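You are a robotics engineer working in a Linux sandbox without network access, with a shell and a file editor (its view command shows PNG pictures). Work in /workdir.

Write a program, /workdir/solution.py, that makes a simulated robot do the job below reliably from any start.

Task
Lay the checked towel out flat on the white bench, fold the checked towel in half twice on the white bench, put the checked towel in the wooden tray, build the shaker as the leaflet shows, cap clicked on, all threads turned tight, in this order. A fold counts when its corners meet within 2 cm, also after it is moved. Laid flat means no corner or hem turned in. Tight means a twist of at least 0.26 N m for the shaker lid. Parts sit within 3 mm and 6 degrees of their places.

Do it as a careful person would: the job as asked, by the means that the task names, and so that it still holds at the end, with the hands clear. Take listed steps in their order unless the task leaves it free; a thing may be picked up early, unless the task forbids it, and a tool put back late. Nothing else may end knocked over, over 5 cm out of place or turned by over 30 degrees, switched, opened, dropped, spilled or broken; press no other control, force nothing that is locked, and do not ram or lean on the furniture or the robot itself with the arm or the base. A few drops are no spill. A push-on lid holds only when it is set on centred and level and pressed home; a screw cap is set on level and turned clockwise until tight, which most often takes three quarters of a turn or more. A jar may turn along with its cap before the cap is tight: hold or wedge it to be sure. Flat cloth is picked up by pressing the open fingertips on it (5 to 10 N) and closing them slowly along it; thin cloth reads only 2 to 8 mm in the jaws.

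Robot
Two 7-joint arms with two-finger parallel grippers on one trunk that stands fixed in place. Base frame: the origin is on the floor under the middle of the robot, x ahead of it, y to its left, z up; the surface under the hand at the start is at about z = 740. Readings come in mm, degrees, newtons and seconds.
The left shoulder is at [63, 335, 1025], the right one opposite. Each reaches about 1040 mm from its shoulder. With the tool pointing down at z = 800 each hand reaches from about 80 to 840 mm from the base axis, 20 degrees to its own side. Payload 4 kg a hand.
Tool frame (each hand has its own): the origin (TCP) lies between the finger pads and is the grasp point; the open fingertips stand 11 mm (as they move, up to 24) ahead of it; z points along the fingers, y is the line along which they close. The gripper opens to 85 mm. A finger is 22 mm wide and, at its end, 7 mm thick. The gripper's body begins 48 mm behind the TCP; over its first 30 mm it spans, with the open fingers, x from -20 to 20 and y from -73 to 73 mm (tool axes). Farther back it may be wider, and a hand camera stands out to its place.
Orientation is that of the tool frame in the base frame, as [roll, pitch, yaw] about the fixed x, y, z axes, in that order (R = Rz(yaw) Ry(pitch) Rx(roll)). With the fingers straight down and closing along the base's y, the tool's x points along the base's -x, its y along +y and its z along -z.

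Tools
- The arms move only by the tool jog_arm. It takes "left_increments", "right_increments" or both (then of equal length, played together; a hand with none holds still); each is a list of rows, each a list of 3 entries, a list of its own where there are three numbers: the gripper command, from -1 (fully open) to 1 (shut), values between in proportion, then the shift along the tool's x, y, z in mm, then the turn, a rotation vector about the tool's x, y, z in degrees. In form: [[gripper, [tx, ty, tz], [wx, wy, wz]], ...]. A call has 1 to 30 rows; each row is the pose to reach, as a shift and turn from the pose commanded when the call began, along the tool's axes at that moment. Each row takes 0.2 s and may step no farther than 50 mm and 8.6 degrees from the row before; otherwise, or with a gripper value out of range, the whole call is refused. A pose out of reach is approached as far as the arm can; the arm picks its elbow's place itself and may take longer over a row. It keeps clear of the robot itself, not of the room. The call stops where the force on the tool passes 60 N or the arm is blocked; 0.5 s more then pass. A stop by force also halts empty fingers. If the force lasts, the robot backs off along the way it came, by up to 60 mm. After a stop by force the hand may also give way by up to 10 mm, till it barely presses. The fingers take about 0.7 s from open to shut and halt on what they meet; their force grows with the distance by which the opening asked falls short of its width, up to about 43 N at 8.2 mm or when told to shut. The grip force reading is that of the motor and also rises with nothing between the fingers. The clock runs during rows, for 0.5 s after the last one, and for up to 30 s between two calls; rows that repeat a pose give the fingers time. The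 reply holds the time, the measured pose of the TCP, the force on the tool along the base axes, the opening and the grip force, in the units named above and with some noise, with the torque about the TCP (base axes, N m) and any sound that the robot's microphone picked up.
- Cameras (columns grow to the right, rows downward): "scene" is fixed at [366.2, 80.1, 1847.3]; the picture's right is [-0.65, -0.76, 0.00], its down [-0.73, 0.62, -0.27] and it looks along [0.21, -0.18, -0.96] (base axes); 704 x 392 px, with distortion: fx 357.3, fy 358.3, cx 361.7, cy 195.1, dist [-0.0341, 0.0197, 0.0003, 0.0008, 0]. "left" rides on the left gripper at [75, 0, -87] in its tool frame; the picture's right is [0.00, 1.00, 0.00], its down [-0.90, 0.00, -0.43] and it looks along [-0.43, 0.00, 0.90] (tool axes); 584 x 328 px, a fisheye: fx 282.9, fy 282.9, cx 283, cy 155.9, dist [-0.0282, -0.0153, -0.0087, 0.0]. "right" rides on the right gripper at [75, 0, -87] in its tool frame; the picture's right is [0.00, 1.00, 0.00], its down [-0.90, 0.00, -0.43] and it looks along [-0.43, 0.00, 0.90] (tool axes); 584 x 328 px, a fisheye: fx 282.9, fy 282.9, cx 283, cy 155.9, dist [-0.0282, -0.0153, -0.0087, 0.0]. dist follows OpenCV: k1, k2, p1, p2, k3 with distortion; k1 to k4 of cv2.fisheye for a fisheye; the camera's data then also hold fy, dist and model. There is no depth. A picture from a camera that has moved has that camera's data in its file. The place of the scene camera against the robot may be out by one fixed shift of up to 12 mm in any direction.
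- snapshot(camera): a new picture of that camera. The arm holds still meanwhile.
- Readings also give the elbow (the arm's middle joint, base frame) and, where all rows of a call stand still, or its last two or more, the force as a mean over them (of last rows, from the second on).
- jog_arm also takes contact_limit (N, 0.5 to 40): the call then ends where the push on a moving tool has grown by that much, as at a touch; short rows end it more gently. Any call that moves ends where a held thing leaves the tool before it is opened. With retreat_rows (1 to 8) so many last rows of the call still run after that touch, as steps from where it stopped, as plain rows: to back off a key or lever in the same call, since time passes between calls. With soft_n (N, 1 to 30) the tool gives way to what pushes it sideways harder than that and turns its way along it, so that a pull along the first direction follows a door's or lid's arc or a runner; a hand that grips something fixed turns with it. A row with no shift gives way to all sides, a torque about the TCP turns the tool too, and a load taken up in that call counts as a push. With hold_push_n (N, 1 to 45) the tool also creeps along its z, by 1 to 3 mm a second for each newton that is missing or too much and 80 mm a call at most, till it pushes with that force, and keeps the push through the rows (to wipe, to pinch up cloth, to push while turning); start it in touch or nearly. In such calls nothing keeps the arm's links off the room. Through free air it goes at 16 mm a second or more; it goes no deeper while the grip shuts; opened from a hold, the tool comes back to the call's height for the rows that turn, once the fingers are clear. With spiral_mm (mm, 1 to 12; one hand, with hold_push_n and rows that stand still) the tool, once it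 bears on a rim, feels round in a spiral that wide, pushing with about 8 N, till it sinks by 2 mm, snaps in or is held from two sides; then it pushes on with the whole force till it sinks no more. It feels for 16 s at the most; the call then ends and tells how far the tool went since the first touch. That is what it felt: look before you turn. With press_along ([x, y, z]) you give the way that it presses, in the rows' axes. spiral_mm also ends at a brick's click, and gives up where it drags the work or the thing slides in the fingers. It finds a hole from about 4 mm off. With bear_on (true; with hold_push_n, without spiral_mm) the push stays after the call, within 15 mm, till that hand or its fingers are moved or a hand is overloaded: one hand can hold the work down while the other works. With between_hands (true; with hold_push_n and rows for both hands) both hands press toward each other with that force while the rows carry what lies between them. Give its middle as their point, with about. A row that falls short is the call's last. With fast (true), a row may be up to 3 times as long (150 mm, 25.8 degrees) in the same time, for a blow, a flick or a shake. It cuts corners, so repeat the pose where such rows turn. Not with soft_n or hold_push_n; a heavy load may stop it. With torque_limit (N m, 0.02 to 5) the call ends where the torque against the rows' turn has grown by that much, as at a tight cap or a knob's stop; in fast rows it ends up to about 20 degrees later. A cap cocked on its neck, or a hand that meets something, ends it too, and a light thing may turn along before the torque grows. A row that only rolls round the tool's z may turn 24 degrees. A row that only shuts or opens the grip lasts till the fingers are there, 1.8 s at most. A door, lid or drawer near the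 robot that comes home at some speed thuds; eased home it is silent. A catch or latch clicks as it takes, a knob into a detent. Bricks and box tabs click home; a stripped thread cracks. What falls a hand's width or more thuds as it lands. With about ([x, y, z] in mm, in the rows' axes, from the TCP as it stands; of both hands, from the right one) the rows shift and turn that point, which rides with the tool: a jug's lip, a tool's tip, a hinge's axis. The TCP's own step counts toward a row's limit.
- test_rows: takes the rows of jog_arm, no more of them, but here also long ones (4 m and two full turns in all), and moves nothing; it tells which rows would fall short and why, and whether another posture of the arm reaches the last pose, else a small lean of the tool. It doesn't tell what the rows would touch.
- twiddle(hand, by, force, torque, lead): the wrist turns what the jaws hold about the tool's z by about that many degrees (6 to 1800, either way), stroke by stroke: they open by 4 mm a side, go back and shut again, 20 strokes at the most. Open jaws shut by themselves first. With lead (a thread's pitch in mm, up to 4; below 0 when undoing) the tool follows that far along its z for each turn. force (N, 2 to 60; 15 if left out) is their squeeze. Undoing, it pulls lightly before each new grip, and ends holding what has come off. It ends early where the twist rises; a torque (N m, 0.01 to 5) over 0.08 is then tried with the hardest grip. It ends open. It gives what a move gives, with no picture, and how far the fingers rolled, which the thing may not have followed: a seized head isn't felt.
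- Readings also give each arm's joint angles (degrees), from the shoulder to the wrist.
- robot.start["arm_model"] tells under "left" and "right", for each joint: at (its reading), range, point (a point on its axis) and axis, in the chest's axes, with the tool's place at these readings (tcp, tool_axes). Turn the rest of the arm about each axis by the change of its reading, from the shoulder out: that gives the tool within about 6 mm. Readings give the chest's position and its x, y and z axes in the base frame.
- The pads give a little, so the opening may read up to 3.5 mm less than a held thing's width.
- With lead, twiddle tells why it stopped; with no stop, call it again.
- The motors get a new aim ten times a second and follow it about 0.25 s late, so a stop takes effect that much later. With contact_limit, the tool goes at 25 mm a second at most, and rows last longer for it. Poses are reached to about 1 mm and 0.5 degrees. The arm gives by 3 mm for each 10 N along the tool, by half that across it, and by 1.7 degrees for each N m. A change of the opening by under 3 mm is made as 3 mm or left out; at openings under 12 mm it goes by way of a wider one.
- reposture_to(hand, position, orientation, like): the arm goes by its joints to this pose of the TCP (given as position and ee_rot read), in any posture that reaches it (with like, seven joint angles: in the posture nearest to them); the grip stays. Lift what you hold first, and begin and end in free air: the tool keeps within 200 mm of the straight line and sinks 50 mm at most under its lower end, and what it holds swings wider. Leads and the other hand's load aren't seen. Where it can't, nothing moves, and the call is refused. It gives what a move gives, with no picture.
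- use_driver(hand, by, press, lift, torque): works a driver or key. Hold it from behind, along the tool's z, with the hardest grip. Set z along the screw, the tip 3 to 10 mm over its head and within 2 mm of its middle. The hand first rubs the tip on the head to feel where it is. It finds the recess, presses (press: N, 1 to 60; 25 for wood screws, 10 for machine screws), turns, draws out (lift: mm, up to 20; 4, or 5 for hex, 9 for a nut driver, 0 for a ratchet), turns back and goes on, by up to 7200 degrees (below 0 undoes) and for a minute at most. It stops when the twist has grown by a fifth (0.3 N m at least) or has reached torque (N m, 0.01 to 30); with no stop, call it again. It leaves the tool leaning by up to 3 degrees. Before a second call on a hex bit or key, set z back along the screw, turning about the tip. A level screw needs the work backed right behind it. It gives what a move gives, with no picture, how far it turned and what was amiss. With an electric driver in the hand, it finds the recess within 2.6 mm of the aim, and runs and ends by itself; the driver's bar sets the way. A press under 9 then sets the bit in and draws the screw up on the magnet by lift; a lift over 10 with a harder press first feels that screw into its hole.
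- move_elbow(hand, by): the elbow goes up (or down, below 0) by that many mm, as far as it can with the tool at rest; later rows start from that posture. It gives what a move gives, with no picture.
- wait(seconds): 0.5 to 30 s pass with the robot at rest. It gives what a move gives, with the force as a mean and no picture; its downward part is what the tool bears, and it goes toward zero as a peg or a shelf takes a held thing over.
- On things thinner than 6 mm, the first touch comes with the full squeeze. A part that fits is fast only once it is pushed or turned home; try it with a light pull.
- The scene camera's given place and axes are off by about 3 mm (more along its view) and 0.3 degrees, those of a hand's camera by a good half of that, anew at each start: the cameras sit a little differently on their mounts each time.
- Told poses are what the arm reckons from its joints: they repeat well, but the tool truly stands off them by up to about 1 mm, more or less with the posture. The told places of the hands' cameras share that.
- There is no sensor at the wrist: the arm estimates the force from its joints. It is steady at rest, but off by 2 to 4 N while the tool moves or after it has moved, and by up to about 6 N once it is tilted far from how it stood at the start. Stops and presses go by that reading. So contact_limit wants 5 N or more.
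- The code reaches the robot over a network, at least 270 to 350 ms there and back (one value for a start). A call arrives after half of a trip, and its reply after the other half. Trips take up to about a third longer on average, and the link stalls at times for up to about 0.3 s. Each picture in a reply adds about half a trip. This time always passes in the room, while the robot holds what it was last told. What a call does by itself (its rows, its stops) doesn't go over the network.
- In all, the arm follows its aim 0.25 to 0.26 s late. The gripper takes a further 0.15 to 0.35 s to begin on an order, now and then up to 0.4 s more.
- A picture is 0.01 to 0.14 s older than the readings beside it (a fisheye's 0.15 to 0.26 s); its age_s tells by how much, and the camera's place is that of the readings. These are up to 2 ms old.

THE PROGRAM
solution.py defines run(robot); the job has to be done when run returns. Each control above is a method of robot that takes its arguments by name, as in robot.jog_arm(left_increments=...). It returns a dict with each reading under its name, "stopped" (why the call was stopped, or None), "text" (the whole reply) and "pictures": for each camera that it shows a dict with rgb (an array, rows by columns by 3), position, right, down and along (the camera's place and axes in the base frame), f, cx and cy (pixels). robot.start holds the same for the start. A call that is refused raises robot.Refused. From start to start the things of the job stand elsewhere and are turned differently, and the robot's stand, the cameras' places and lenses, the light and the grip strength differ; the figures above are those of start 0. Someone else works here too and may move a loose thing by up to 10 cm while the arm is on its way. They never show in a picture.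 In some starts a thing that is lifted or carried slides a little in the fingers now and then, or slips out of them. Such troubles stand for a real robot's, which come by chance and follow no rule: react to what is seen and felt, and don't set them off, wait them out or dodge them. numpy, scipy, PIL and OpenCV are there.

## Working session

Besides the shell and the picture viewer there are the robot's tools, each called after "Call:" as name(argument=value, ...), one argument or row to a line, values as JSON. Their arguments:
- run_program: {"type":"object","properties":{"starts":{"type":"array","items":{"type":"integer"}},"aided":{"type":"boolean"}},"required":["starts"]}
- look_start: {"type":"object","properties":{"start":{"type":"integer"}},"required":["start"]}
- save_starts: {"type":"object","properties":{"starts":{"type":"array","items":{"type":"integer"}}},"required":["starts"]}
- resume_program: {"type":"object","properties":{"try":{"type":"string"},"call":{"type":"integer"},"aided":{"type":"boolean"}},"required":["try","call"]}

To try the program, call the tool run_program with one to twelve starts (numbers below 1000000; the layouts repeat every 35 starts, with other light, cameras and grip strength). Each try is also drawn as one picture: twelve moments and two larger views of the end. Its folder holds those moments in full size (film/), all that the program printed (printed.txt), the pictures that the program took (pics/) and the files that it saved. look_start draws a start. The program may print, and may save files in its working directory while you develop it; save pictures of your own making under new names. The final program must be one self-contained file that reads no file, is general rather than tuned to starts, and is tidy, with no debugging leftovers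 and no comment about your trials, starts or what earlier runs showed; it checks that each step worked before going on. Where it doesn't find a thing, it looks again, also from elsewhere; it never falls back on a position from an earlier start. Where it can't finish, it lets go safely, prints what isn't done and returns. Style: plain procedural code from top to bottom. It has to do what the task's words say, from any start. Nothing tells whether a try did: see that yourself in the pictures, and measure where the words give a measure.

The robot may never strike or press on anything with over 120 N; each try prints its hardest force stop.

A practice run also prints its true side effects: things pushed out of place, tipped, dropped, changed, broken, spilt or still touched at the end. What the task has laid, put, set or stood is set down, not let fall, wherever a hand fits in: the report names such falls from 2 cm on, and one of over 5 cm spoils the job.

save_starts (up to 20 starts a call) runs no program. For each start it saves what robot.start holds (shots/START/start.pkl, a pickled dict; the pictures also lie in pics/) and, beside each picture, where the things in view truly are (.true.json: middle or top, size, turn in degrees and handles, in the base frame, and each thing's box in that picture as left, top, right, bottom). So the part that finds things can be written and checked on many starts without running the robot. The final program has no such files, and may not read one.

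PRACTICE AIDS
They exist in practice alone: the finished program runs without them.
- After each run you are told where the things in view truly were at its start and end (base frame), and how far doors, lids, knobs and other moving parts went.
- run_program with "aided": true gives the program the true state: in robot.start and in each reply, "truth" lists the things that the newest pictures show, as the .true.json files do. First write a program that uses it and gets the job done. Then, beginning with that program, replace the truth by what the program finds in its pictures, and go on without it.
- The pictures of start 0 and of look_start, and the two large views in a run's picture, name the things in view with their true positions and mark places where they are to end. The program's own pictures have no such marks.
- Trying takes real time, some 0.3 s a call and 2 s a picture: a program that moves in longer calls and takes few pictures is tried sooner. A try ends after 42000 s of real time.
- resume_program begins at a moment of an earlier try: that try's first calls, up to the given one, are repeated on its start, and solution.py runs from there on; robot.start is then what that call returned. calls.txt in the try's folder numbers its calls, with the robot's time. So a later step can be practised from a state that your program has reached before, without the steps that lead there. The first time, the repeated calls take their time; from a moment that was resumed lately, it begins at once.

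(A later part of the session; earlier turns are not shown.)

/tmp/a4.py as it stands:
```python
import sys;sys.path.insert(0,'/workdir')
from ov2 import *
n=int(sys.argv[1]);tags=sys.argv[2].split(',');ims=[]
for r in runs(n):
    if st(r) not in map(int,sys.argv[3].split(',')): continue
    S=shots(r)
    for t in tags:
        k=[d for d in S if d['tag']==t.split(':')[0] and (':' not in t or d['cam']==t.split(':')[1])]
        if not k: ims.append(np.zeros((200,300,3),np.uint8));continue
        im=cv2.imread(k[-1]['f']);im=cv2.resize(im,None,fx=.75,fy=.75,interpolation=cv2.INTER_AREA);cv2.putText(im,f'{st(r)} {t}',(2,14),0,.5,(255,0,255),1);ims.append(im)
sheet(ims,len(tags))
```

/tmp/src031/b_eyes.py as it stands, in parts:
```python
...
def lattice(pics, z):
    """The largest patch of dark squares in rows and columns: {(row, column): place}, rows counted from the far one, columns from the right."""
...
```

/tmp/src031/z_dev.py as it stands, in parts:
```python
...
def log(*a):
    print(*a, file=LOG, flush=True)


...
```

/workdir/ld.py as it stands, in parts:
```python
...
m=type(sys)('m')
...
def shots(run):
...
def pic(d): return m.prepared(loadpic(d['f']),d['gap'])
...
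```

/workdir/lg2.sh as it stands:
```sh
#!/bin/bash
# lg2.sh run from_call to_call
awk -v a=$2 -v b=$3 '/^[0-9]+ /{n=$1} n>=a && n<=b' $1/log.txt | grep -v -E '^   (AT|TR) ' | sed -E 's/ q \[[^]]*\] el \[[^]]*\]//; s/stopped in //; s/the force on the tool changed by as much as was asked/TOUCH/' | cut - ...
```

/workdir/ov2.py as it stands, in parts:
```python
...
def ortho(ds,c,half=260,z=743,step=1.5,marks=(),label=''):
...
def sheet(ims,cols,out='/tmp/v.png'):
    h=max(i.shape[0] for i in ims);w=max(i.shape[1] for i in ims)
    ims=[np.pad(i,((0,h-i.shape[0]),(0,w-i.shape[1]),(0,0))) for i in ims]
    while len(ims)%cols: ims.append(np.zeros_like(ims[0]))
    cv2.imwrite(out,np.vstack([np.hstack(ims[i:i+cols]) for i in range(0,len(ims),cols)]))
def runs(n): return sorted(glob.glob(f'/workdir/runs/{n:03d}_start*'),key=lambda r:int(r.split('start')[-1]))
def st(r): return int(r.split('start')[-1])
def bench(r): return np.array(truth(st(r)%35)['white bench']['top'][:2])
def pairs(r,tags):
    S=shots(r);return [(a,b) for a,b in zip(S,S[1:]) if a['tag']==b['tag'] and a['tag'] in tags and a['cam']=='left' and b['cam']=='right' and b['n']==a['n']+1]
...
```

```bash
cd /workdir && for s in 27 21 18; do echo == $s; n=$(grep -m1 'snap left.*f2 laid' runs/032_start$s/log.txt | cut -d' ' -f1); ./lg2.sh runs/032_start$s $((n-1)) $((n+12)) | cut -c1-150; done; python3 /tmp/a4.py 32 "f2 pull:right,f2 open,packet" 27,21,14,18,10
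```

```text
== 27
93 t 219.7 l [398.1, -62.6, 771.8] [-145, 0, 0] F [0.6, 2.6, 2.4] gap 2.6 28.0 flap/carry 
93 t 219.7 r [604.1, -96.4, 773.6] [-140, 0, 0] F [-0.4, -0.3, 1.0] gap 2.6 27.6 flap/carry 
94 snap left 2.6 f2 laid
   TW f2 laid 94 [[412, -69, 782], [401, -83, 741], [398, -83, 743], [411, -70, 781]] 0.26 784.0
95 t 223.5 l [352.1, -57.8, 775.7] [-145, 0, 0] F [-0.7, 1.5, 2.2] gap 13.1 0.0 dev_run/fold_along 
95 t 223.5 r [649.2, -91.3, 778.2] [-140, 0, 0] F [1.2, -2.2, 1.5] gap 13.4 0.5 dev_run/fold_along 
96 snap left 13.1 f2 open
   TW f2 open 96 [[457, -130, 741], [415, -86, 741], [412, -86, 743], [461, -132, 741]] 0.28 770.0
97 t 225.3 r [674.8, -92.4, 828.0] [-140, 0, 0] F [2.3, -0.3, -2.2] gap 13.4 0.0 dev_run/fold_along 
98 t 229.3 l [417.5, -66.0, 777.3] [-175, 0, 0] F [0.5, 0.3, 0.4] gap 0.0 20.3 fold_along/smooth 
99 t 231.0 l [418.3, -66.1, 766.1] [-175, 0, 0] F [-0.6, 0.7, 7.3] gap 0.0 19.5 smooth/bear 
100 t 232.4 l [417.7, -65.5, 813.3] [-175, 0, 0] F [-0.8, 0.6, -0.3] gap 0.0 20.4 fold_along/smooth 
101 t 235.6 l [474.7, 221.3, 958.9] [180, 0, 0] F [0.5, -0.1, 0.0] gap 85.1 0.1 dev_run/fold_along 
102 t 239.7 r [598.2, -85.8, 777.9] [-175, 0, 0] F [-0.1, -1.5, -1.3] gap 0.0 0.1 fold_along/smooth 
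103 t 241.3 r [599.0, -85.5, 767.5] [-175, 0, 0] F [-0.5, -2.4, 6.9] gap 0.0 0.0 smooth/bear 
104 t 242.8 r [598.2, -85.6, 813.0] [-175, 0, 0] F [0.0, -1.1, -1.5] gap 0.0 0.1 fold_along/smooth 
105 t 244.6 r [540.5, -12.5, 970.9] [180, 0, 0] F [1.3, -0.2, -1.7] gap 84.8 0.1 fold_along/look_at_packet 
106 snap right 84.8 packet
   TW packet 106 [[550, -172, 742], [424, -83, 741], [421, -84, 743], [556, -174, 741]] 0.3 771.0
== 21
93 t 222.0 l [357.6, -160.3, 772.5] [-145, 0, 0] F [5.2, -0.3, 2.0] gap 2.4 29.7 flap/carry 
93 t 222.0 r [555.0, -185.4, 774.2] [-140, 0, 0] F [-5.8, 1.9, 1.0] gap 2.4 30.0 flap/carry 
94 snap left 2.4 f2 laid
   TW f2 laid 94 [[356, -155, 766], [371, -179, 749], [365, -175, 751], [361, -159, 771]] 0.23 779.0
95 t 225.9 l [311.1, -155.3, 774.3] [-146, 0, 0] F [2.8, 0.2, -1.6] gap 13.5 0.0 dev_run/fold_along 
95 t 225.9 r [601.5, -180.8, 778.9] [-140, 0, 0] F [-2.0, 1.8, -0.4] gap 13.5 0.2 dev_run/fold_along 
96 snap left 13.5 f2 open
   TW f2 open 96 [[402, -203, 749], [378, -183, 745], [373, -177, 746], [409, -215, 741]] 0.25 778.0
97 t 227.7 r [626.1, -180.5, 829.4] [-140, 0, 0] F [-2.1, 0.9, -1.1] gap 13.5 0.6 dev_run/fold_along 
98 t 232.5 l [380.3, -163.4, 778.6] [-175, 0, 0] F [1.4, 0.5, -0.6] gap 0.0 24.1 fold_along/smooth 
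99 t 234.3 l [380.5, -163.9, 766.3] [-175, 0, 0] F [0.1, -0.1, 5.3] gap 0.0 24.4 smooth/bear 
100 t 236.6 l [379.4, -162.9, 812.8] [-175, 0, 0] F [2.0, 0.1, 0.0] gap 0.0 24.0 fold_along/smooth 
101 t 239.8 l [437.3, 124.2, 959.2] [180, 0, 0] F [2.3, 0.1, 0.3] gap 85.2 0.1 dev_run/fold_along 
102 t 243.9 r [565.9, -175.9, 777.4] [-175, 0, 0] F [-0.2, 1.4, -0.4] gap 0.0 24.1 fold_along/smooth 
103 t 245.6 r [567.2, -175.7, 769.1] [-175, 0, 0] F [-1.7, 0.4, 6.4] gap 0.0 24.4 smooth/bear 
104 t 247.2 r [565.5, -176.2, 816.2] [-175, 0, 0] F [0.5, 1.0, -0.9] gap 0.0 24.4 fold_along/smooth 
105 t 249.0 r [502.7, -104.3, 969.8] [-180, 0, 0] F [-0.1, 0.3, -1.9] gap 85.2 0.0 fold_along/look_at_packet 
106 snap right 85.2 packet
   TW packet 106 [[464, -271, 745], [385, -181, 745], [380, -175, 746], [482, -271, 741]] 0.28 785.0
    >> packet 2 4 15 [ 511. -174.] 22 off -77
== 18
137 t 354.9 l [392.3, -56.8, 771.2] [-145, 0, 0] F [5.0, -1.2, 3.1] gap 2.5 33.1 flap/carry 
137 t 354.9 r [597.2, -94.3, 773.6] [-140, 0, 0] F [-2.4, 1.3, 1.0] gap 2.2 32.6 flap/carry 
138 snap left 2.5 f2 laid
   TW f2 laid 138 [[403, -60, 776], [387, -78, 741], [391, -76, 743], [400, -59, 774]] 0.26 781.0
139 t 358.6 l [346.6, -51.8, 775.4] [-145, 0, 0] F [0.9, -2.3, 2.7] gap 13.7 0.0 dev_run/fold_along 
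139 t 358.6 r [642.1, -89.8, 776.7] [-140, 0, 0] F [-0.8, 0.7, -0.5] gap 13.0 0.0 dev_run/fold_along 
140 snap left 13.7 f2 open
   TW f2 open 140 [[395, -75, 744], [387, -77, 741], [391, -75, 743], [398, -80, 744]] 0.26 767.0
141 t 360.3 r [666.7, -90.1, 827.8] [-140, 0, 0] F [-0.1, 0.4, -0.5] gap 13.0 0.0 dev_run/fold_along 
142 t 364.4 l [413.1, -60.3, 777.3] [-175, 0, 0] F [0.8, 0.2, 0.2] gap 0.0 26.5 fold_along/smooth 
143 t 366.0 l [413.3, -60.5, 769.1] [-175, 0, 0] F [0.8, 0.4, 5.7] gap 0.0 26.2 smooth/bear 
144 t 367.4 l [413.3, -59.9, 817.4] [-175, 0, 0] F [2.3, -1.5, 0.1] gap 0.0 27.0 fold_along/smooth 
145 t 370.6 l [469.8, 227.8, 959.4] [-180, 0, 0] F [0.7, -3.0, 1.6] gap 85.3 0.0 dev_run/fold_along 
146 t 374.6 r [586.5, -84.0, 778.0] [-175, 0, 0] F [0.0, 1.4, 0.1] gap 0.0 25.5 fold_along/smooth 
147 t 376.3 r [586.8, -84.1, 769.4] [-175, 0, 0] F [0.2, -0.1, 5.9] gap 0.0 26.2 smooth/bear 
148 t 377.7 r [586.1, -84.1, 817.2] [-175, 0, 0] F [0.6, 0.2, 0.4] gap 0.0 26.3 fold_along/smooth 
149 t 379.3 r [535.2, -7.6, 970.6] [-180, 0, 0] F [0.6, 0.0, -1.4] gap 85.3 0.2 fold_along/look_at_packet 
150 snap right 85.3 packet
   TW packet 150 [[380, -75, 741], [385, -76, 741], [389, -74, 743], [395, -79, 745]] 0.27 766.0
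    >> packet 5 3 23 [506. -14.] -10 off -8
    >> STEP putting the towel in the tray 379.3
    >> REFUSED swing left [ 583.  236. 1020.]
```

View /tmp/v.png

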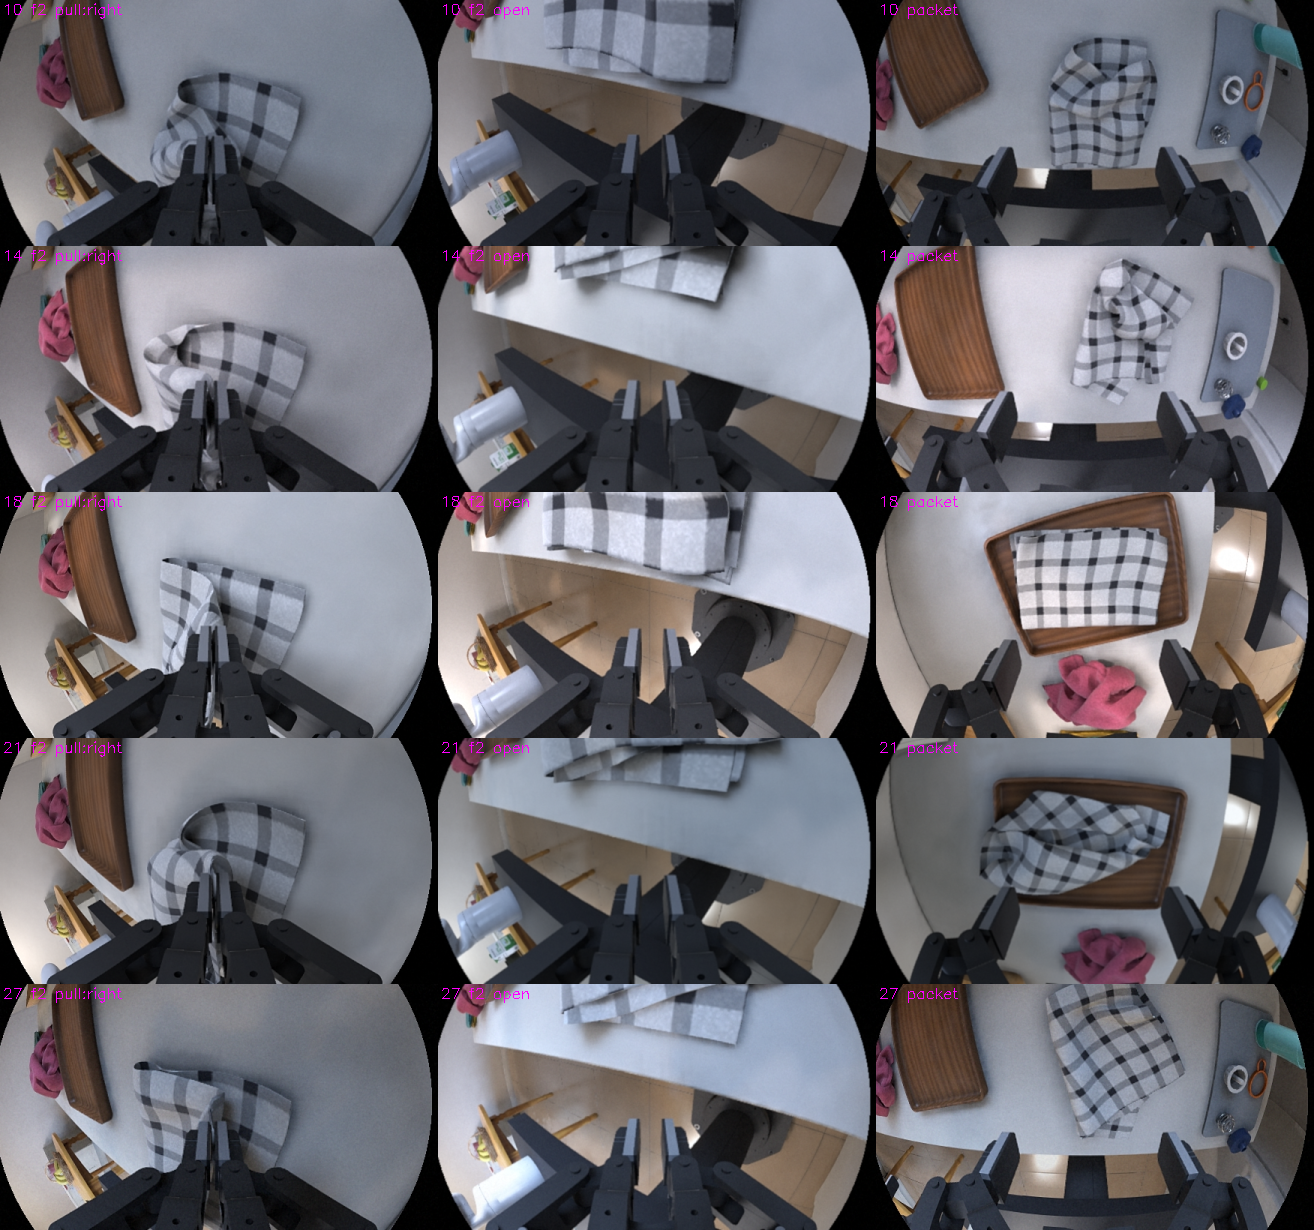

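```bash
cd /workdir && python3 /tmp/a4.py 32 "f2 top:right,f2 pull:right,packet:right,packet:left" 9,20,21,25,30,18
```

```text
(no output)
```

View /tmp/v.png

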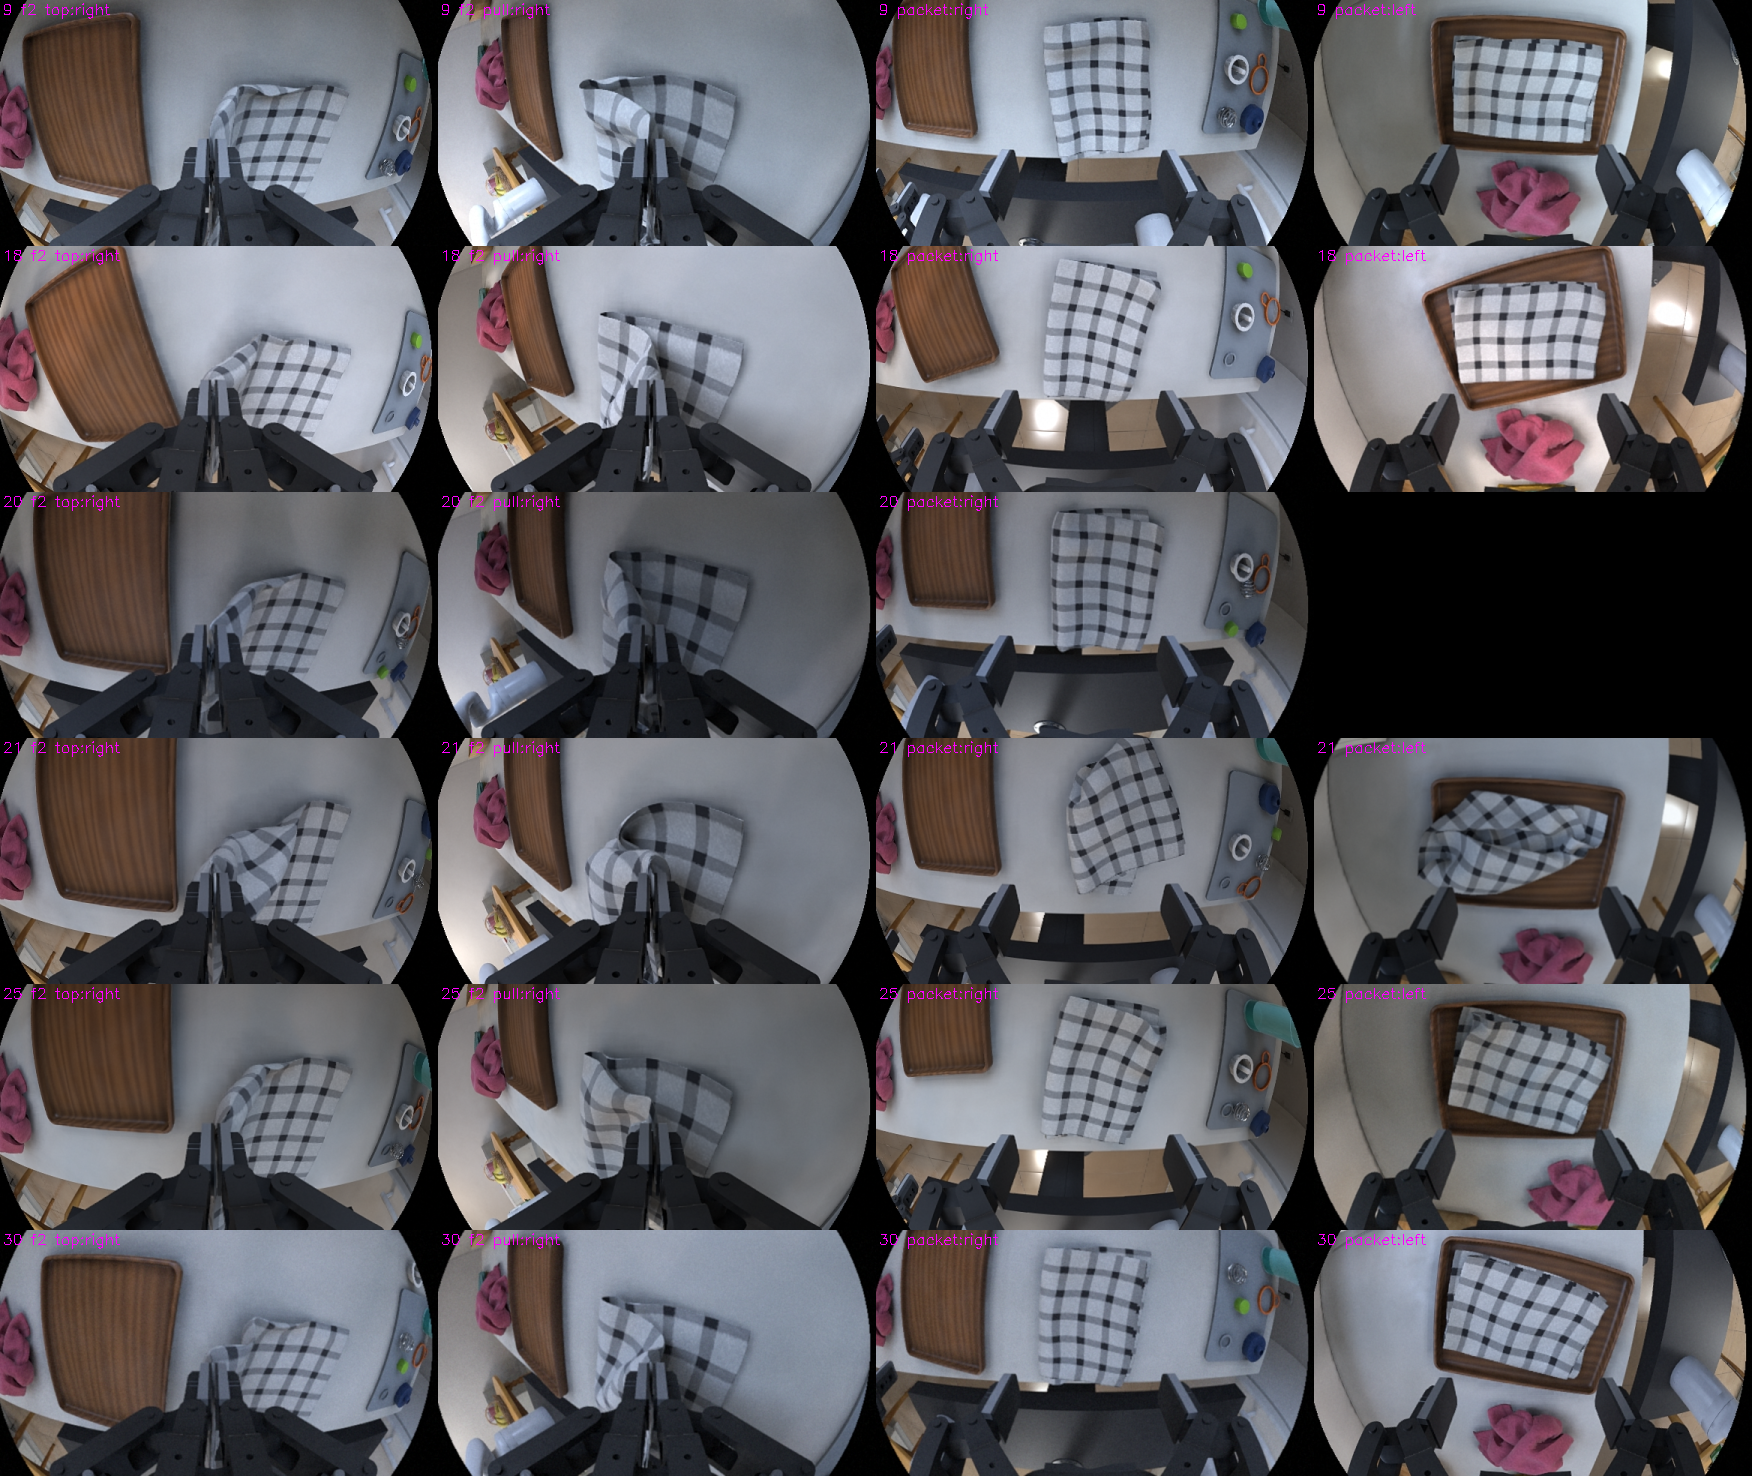

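```bash
cd /workdir && cat ld.py && cat > /tmp/a5.py <<'E'
import sys;sys.path.insert(0,'/workdir')
from ov2 import *
import re,json
ims=[]
for n in map(int,sys.argv[1:]):
  for r in runs(n):
    L=open(r+'/log.txt').read().split('\n');S={d['n']:d for d in shots(r)}
    for i,l in enumerate(L):
        if '>> rod end moved' in l:
            k=int([x for x in L[:i] if re.match(r'\d+ snap',x)][-1].split()[0])
            M=[x for x in L[i:i+30] if re.match(r'\d+ t',x)];g=[x for x in L[i:i+30] if '>> scoop' in x][0].split()[-1]
            P=[np.array(json.loads(re.search(r' r (\[.*?\])',x)[1])) for x in M[:3]];G=float(re.search(r'gap (\S+)',M[1])[1])
            c=P[1][:2]+[0,1];im=ortho([S[k]],c,55,744,.55,label=f'{n}/{st(r)} g{g} z{P[2][2]}')
            nn=im.shape[0];px=lambda q:(int(round(nn-1-(q[1]-c[1]+55)/.55)),int(round(nn-1-(q[0]-c[0]+55)/.55)))
            for s in(1,-1): cv2.rectangle(im,px(c+[11,s*G/2]),px(c+[-11,s*(G/2+7)]),(0,0,255),1)
            ims.append(im)
sheet(ims,8)
E
python3 /tmp/a5.py 31 32
```

```text
import sys,os,importlib.util,glob,re,json,warnings,numpy as np,cv2
sys.path.insert(0,'/workdir');warnings.simplefilter('ignore')
from lib0 import loadpic,truth
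from mont import mont
m=type(sys)('m')
exec(''.join(open('/workdir/src/'+f).read() for f in('a_motion.py','b_eyes.py','c_towel.py','d_shaker.py')),m.__dict__)
m.log=lambda *a:None;m.mark=lambda t:None
def shots(run):
    fs=sorted(glob.glob(run+'/pics/*.png'))[3:];out=[]
    for l in open(run+'/log.txt'):
        k=re.match(r'(\d+) snap (\w+) (\S+) (.*)',l)
        if k:
            if len(out)>=len(fs): break
            out.append(dict(f=fs[len(out)],n=int(k[1]),cam=k[2],gap=float(k[3]),tag=k[4].strip(),at={},run=run))
        k=re.match(r'\s+TW .* (\[\[.*\]\]) (\S+) (\S+)',l)
        if k: out[-1].update(T=np.array(json.loads(k[1])),open=float(k[2]),top=float(k[3]))
        k=re.match(r'\s+AT (\w+) (\[.*?\]) (\S+) (\S+) (\[.*?\])',l)
        if k: out[-1]['at'][k[1]]=(np.array(json.loads(k[2])),float(k[3]),float(k[4]),json.loads(k[5]))
        k=re.match(r'\s+TR (\[.*?\]) (\S+)',l)
        if k: out[-1]['tray']=(np.array(json.loads(k[1])),float(k[2]))
    return out
def pic(d): return m.prepared(loadpic(d['f']),d['gap'])
def tagged(run,tag): return [d for d in shots(run) if d['tag']==tag]
```

View /tmp/v.png

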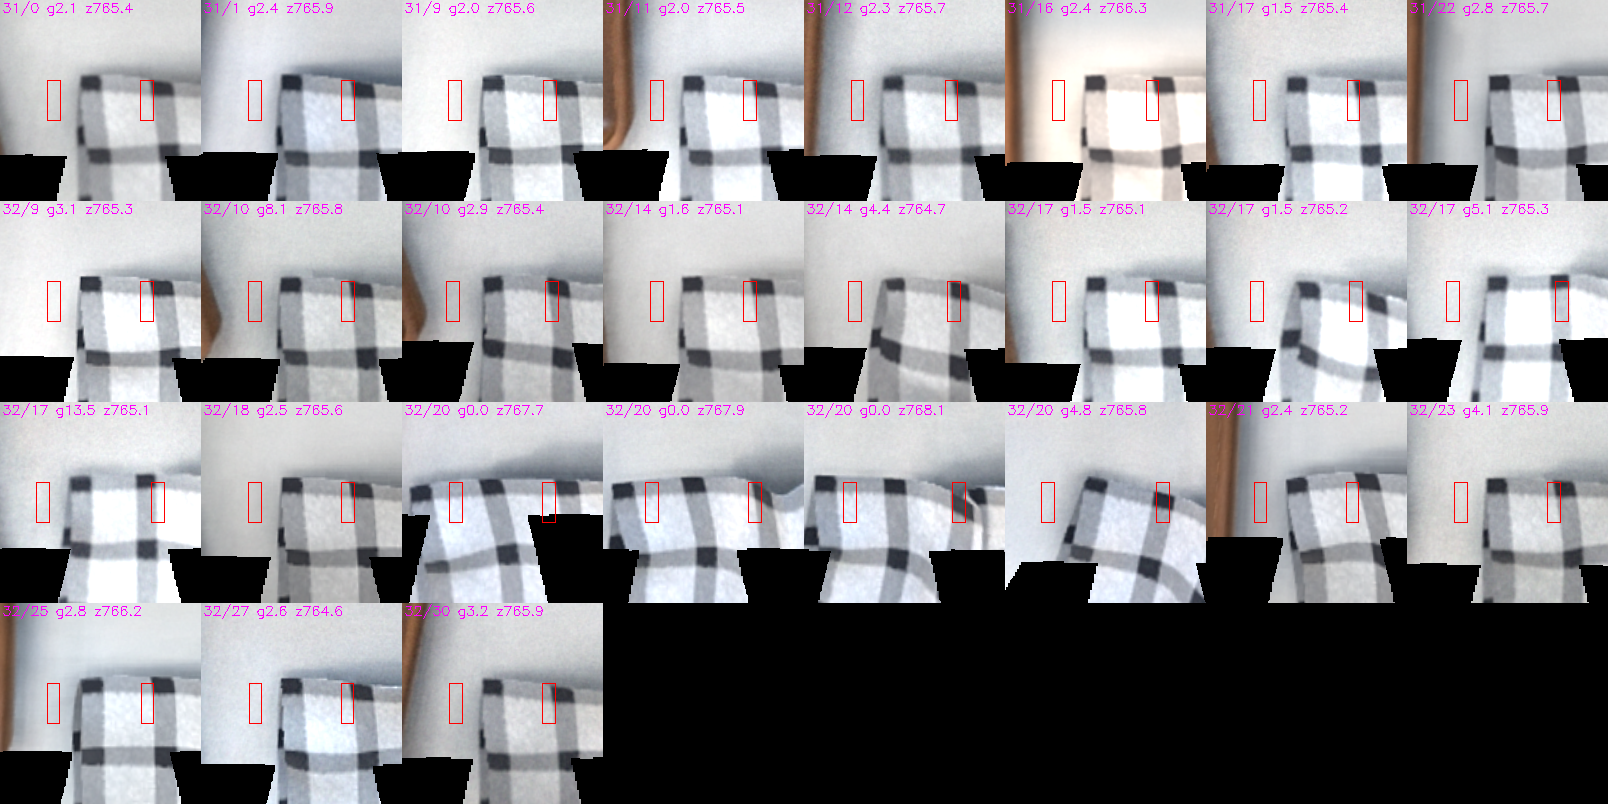

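```bash
cd /workdir && for s in 2 18 14 23; do echo == $s; grep -E '>> (rows|lift|scene)|!! flat|TW (flat|l1)' runs/032_start$s/log.txt | awk '!/TW/ || (n++%2==0)' | cut -c1-140; done; grep -h '>> rows' runs/03[12]_start*/log.txt | grep -E '\] \[' | grep -v '0\. 0\.' | head -0; grep -A12 'EXC' runs/032_start25/log.txt | tail -12
```

```text
== 2
    >> scene [ 590. -200.] 382.5 [833, 842] (array([692.481766  , 132.31317924]), np.float64(-9.0))
    >> rows [0 0 0 0 0 0 0 0 0 0] [0. 0. 0. 0. 0. 0. 0. 0.]
    >> lift [634. -77.] [ 669. -356.]
   TW l1 32 [[688, -47, 742], [691, -355, 744], [510, -419, 762], [527, -192, 741]] 0.58 766.0
    >> rows [8 8 8 8 6 2 0 0 0 0] [34 34 32 32 34 36 36 34]
   TW flat 52 [[859, -58, 741], [840, -359, 744], [388, -342, 741], [412, -27, 741]] 0.99 760.0
    >> rows [8 8 8 8 8 8 8 8 8 8] [16 16 14 18 34  8 22 22]
   TW l1 72 [[761, -47, 762], [758, -357, 742], [606, -363, 741], [607, -51, 741]] 0.37 764.0
    >> rows [8 8 8 0 0 0 0 0 0 0] [30 32 30 32 34 36 38 38]
   TW flat 86 [[850, -61, 768], [843, -359, 744], [538, -89, 741], [752, -56, 741]] 0.54 773.0
    >> rows [7 7 6 4 0 0 0 0 0 0] [28 30 34  8 26 10  8 42]
    !! flat step failed
   TW l1 100 [[868, -85, 755], [763, -368, 741], [561, -79, 741], [764, -59, 741]] 0.46 777.0
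    >> rows [4 4 0 0 0 0 0 0 0 0] [16 12  8 10  8  8 24  8]
    >> lift [757. -66.] [ 789. -333.]
    !! flat step failed
   TW l1 124 [[841, -55, 746], [790, -363, 741], [546, -111, 741], [738, -14, 741]] 0.45 778.0
    >> rows [6 2 0 0 0 0 0 0 0 0] [12 12 14 10  8 10  8  8]
    >> lift [782. -48.] [ 769. -342.]
   TW l1 142 [[534, -80, 743], [518, -370, 743], [573, -225, 741], [717, -41, 741]] 0.59 773.0
    >> rows [6 8 8 8 8 5 3 0 0 0] [ 8  8  8  8 18 16 42 28]
    !! flat step failed
   TW l1 169 [[534, -11, 741], [456, -316, 741], [628, -255, 744], [663, -136, 741]] 0.61 798.0
== 18
    >> scene [589. -46.] 382.1 [942, 942] (array([583.32554136, 285.94023271]), np.float64(15.0))
    >> rows [0 0 0 0 0 0 0 0 0 0] [0. 0. 0. 0. 0. 0. 0. 0.]
    >> lift [634.  77.] [ 670. -204.]
   TW l1 40 [[686, 110, 742], [704, -201, 741], [506, -262, 749], [492, -37, 741]] 0.58 774.0
    >> rows [8 8 8 8 4 0 0 0 0 0] [32 34 32 34 34 36 36 34]
   TW flat 53 [[852, 88, 741], [848, -205, 741], [399, -204, 741], [416, 110, 741]] 0.96 765.0
    >> rows [8 8 8 8 8 8 8 8 8 8] [14 12 16 12 16 18 16 10]
   TW l1 65 [[762, 102, 766], [768, -204, 741], [613, -214, 741], [615, 98, 741]] 0.36 766.0
    >> rows [8 8 8 3 0 0 0 0 0 0] [30 30 30 28 36 40 34 38]
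   TW flat 77 [[843, 93, 774], [851, -213, 752], [738, -294, 741], [591, -144, 741]] 0.58 774.0
    >> rows [7 8 8 5 0 0 0 0 0 0] [ 8  8  8  8 18  8  8 36]
   TW flat 90 [[848, 82, 741], [837, -210, 741], [398, -229, 741], [394, 87, 741]] 1.0 756.0
    >> rows [8 8 8 8 8 8 8 8 8 8] [ 8 36 32 32 36 38 24 26]
    >> rows [8 8 8 8 8 8 0 0]
== 14
    >> scene [489. -95.] 279.3 [754, 746] (array([486.7148465, 220.8935622]), np.float64(6.0))
    >> rows [0 0 0 0 0 0 0 0 0 0] [0. 0. 0. 0. 0. 0. 0. 0.]
    >> lift [531.  23.] [ 572. -255.]
   TW l1 29 [[592, 42, 741], [592, -245, 741], [413, -315, 764], [424, -90, 741]] 0.55 766.0
    >> rows [6 8 8 8 4 2 0 0 0 0] [32 14 12  8 14 16 14 24]
   TW flat 41 [[763, 40, 741], [760, -245, 741], [311, -264, 741], [319, 52, 741]] 0.99 759.0
    >> rows [6 8 8 8 8 8 8 8 8 8] [20 14 32  8 14 16 20 18]
   TW l1 52 [[666, 43, 764], [665, -257, 757], [525, -271, 741], [522, 43, 741]] 0.36 764.0
    >> rows [8 8 8 2 0 0 0 0 0 0] [36 38 36 34 34 24 36 34]
   TW flat 65 [[751, 47, 741], [754, -255, 743], [594, -272, 741], [585, 42, 741]] 0.38 761.0
    >> rows [8 8 8 5 0 0 0 0 0 0] [28 16 30  8  8 18 32 30]
   TW flat 77 [[730, 48, 741], [755, -255, 751], [379, -274, 741], [373, 36, 741]] 0.88 758.0
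    >> rows [8 8 8 8 8 8 8 8 8 8] [28 34 34 32 34  8 18 18]
    >> rows [8 8 8 8 8 8 0 0]
== 23
    >> scene [ 537. -198.] 329.7 [797, 805] (array([615.30595847, 130.4481469 ]), np.float64(4.5))
    >> rows [0 0 0 0 0 0 0 0 0 0] [0. 0. 0. 0. 0. 0. 0. 0.]
    >> lift [581. -75.] [ 619. -355.]
   TW l1 30 [[638, -45, 741], [653, -333, 741], [459, -408, 757], [419, -173, 741]] 0.53 775.0
    >> rows [7 8 8 8 5 1 0 0 0 0] [34 34  8  8  8 16 24 32]
   TW flat 44 [[804, -57, 741], [808, -348, 741], [365, -390, 752], [348, -77, 741]] 0.99 755.0
    >> rows [8 8 8 8 8 8 8 8 8 8] [32 32 32 22 32  8 30 28]
    >> rows [7 8 8 8 8 8 0 0]
  File "solution.py", line 1700, in dev_run
    step()
    ~~~~^^
  File "solution.py", line 1090, in put_in_tray
    middle, along = look_at_packet("left", scene["tray"][0], -90, TOP + 14)
                    ~~~~~~~~~~~~~~^^^^^^^^^^^^^^^^^^^^^^^^^^^^^^^^^^^^^^^^^
  File "solution.py", line 1044, in look_at_packet
    log("    >> packet", rows, columns, len(cells), middle.round(), round(bearing(along)), "off", round((middle - guess) @ across))  #dev
                                                                    ~~~~~^^^^^^^^^^^^^^^^
ValueError: cannot convert float NaN to integer

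136 t 310.1 r [631.8, -345.5, 948.1] [180, 0, 0] F [0.3, -1.5, -0.4] gap 85.2 0.2 q [-1, 40, 2, 66, -1, 74, 2] el [331, -339, 1347] let_go_safely/jaws 
```

```bash
cd /workdir && cat > /tmp/a6.py <<'E'
import sys;sys.path.insert(0,'/workdir')
from ov2 import *
ims=[]
for s,k in((2,0),(18,0),(14,0),(23,0),(2,1),(18,1),(14,1),(14,2)):
    r=f'/workdir/runs/032_start{s}';a,b=pairs(r,['flat'])[k];c=bench(r)-[130,315]
    cells=m.lattice([pic(a),pic(b)],742.5)
    ims.append(ortho([a,b],c,270,743,1.4,[(p,(0,255,0)) for p in cells.values()],f'{s} {k}'))
sheet(ims,4)
E
python3 /tmp/a6.py
```

```text
(no output)
```

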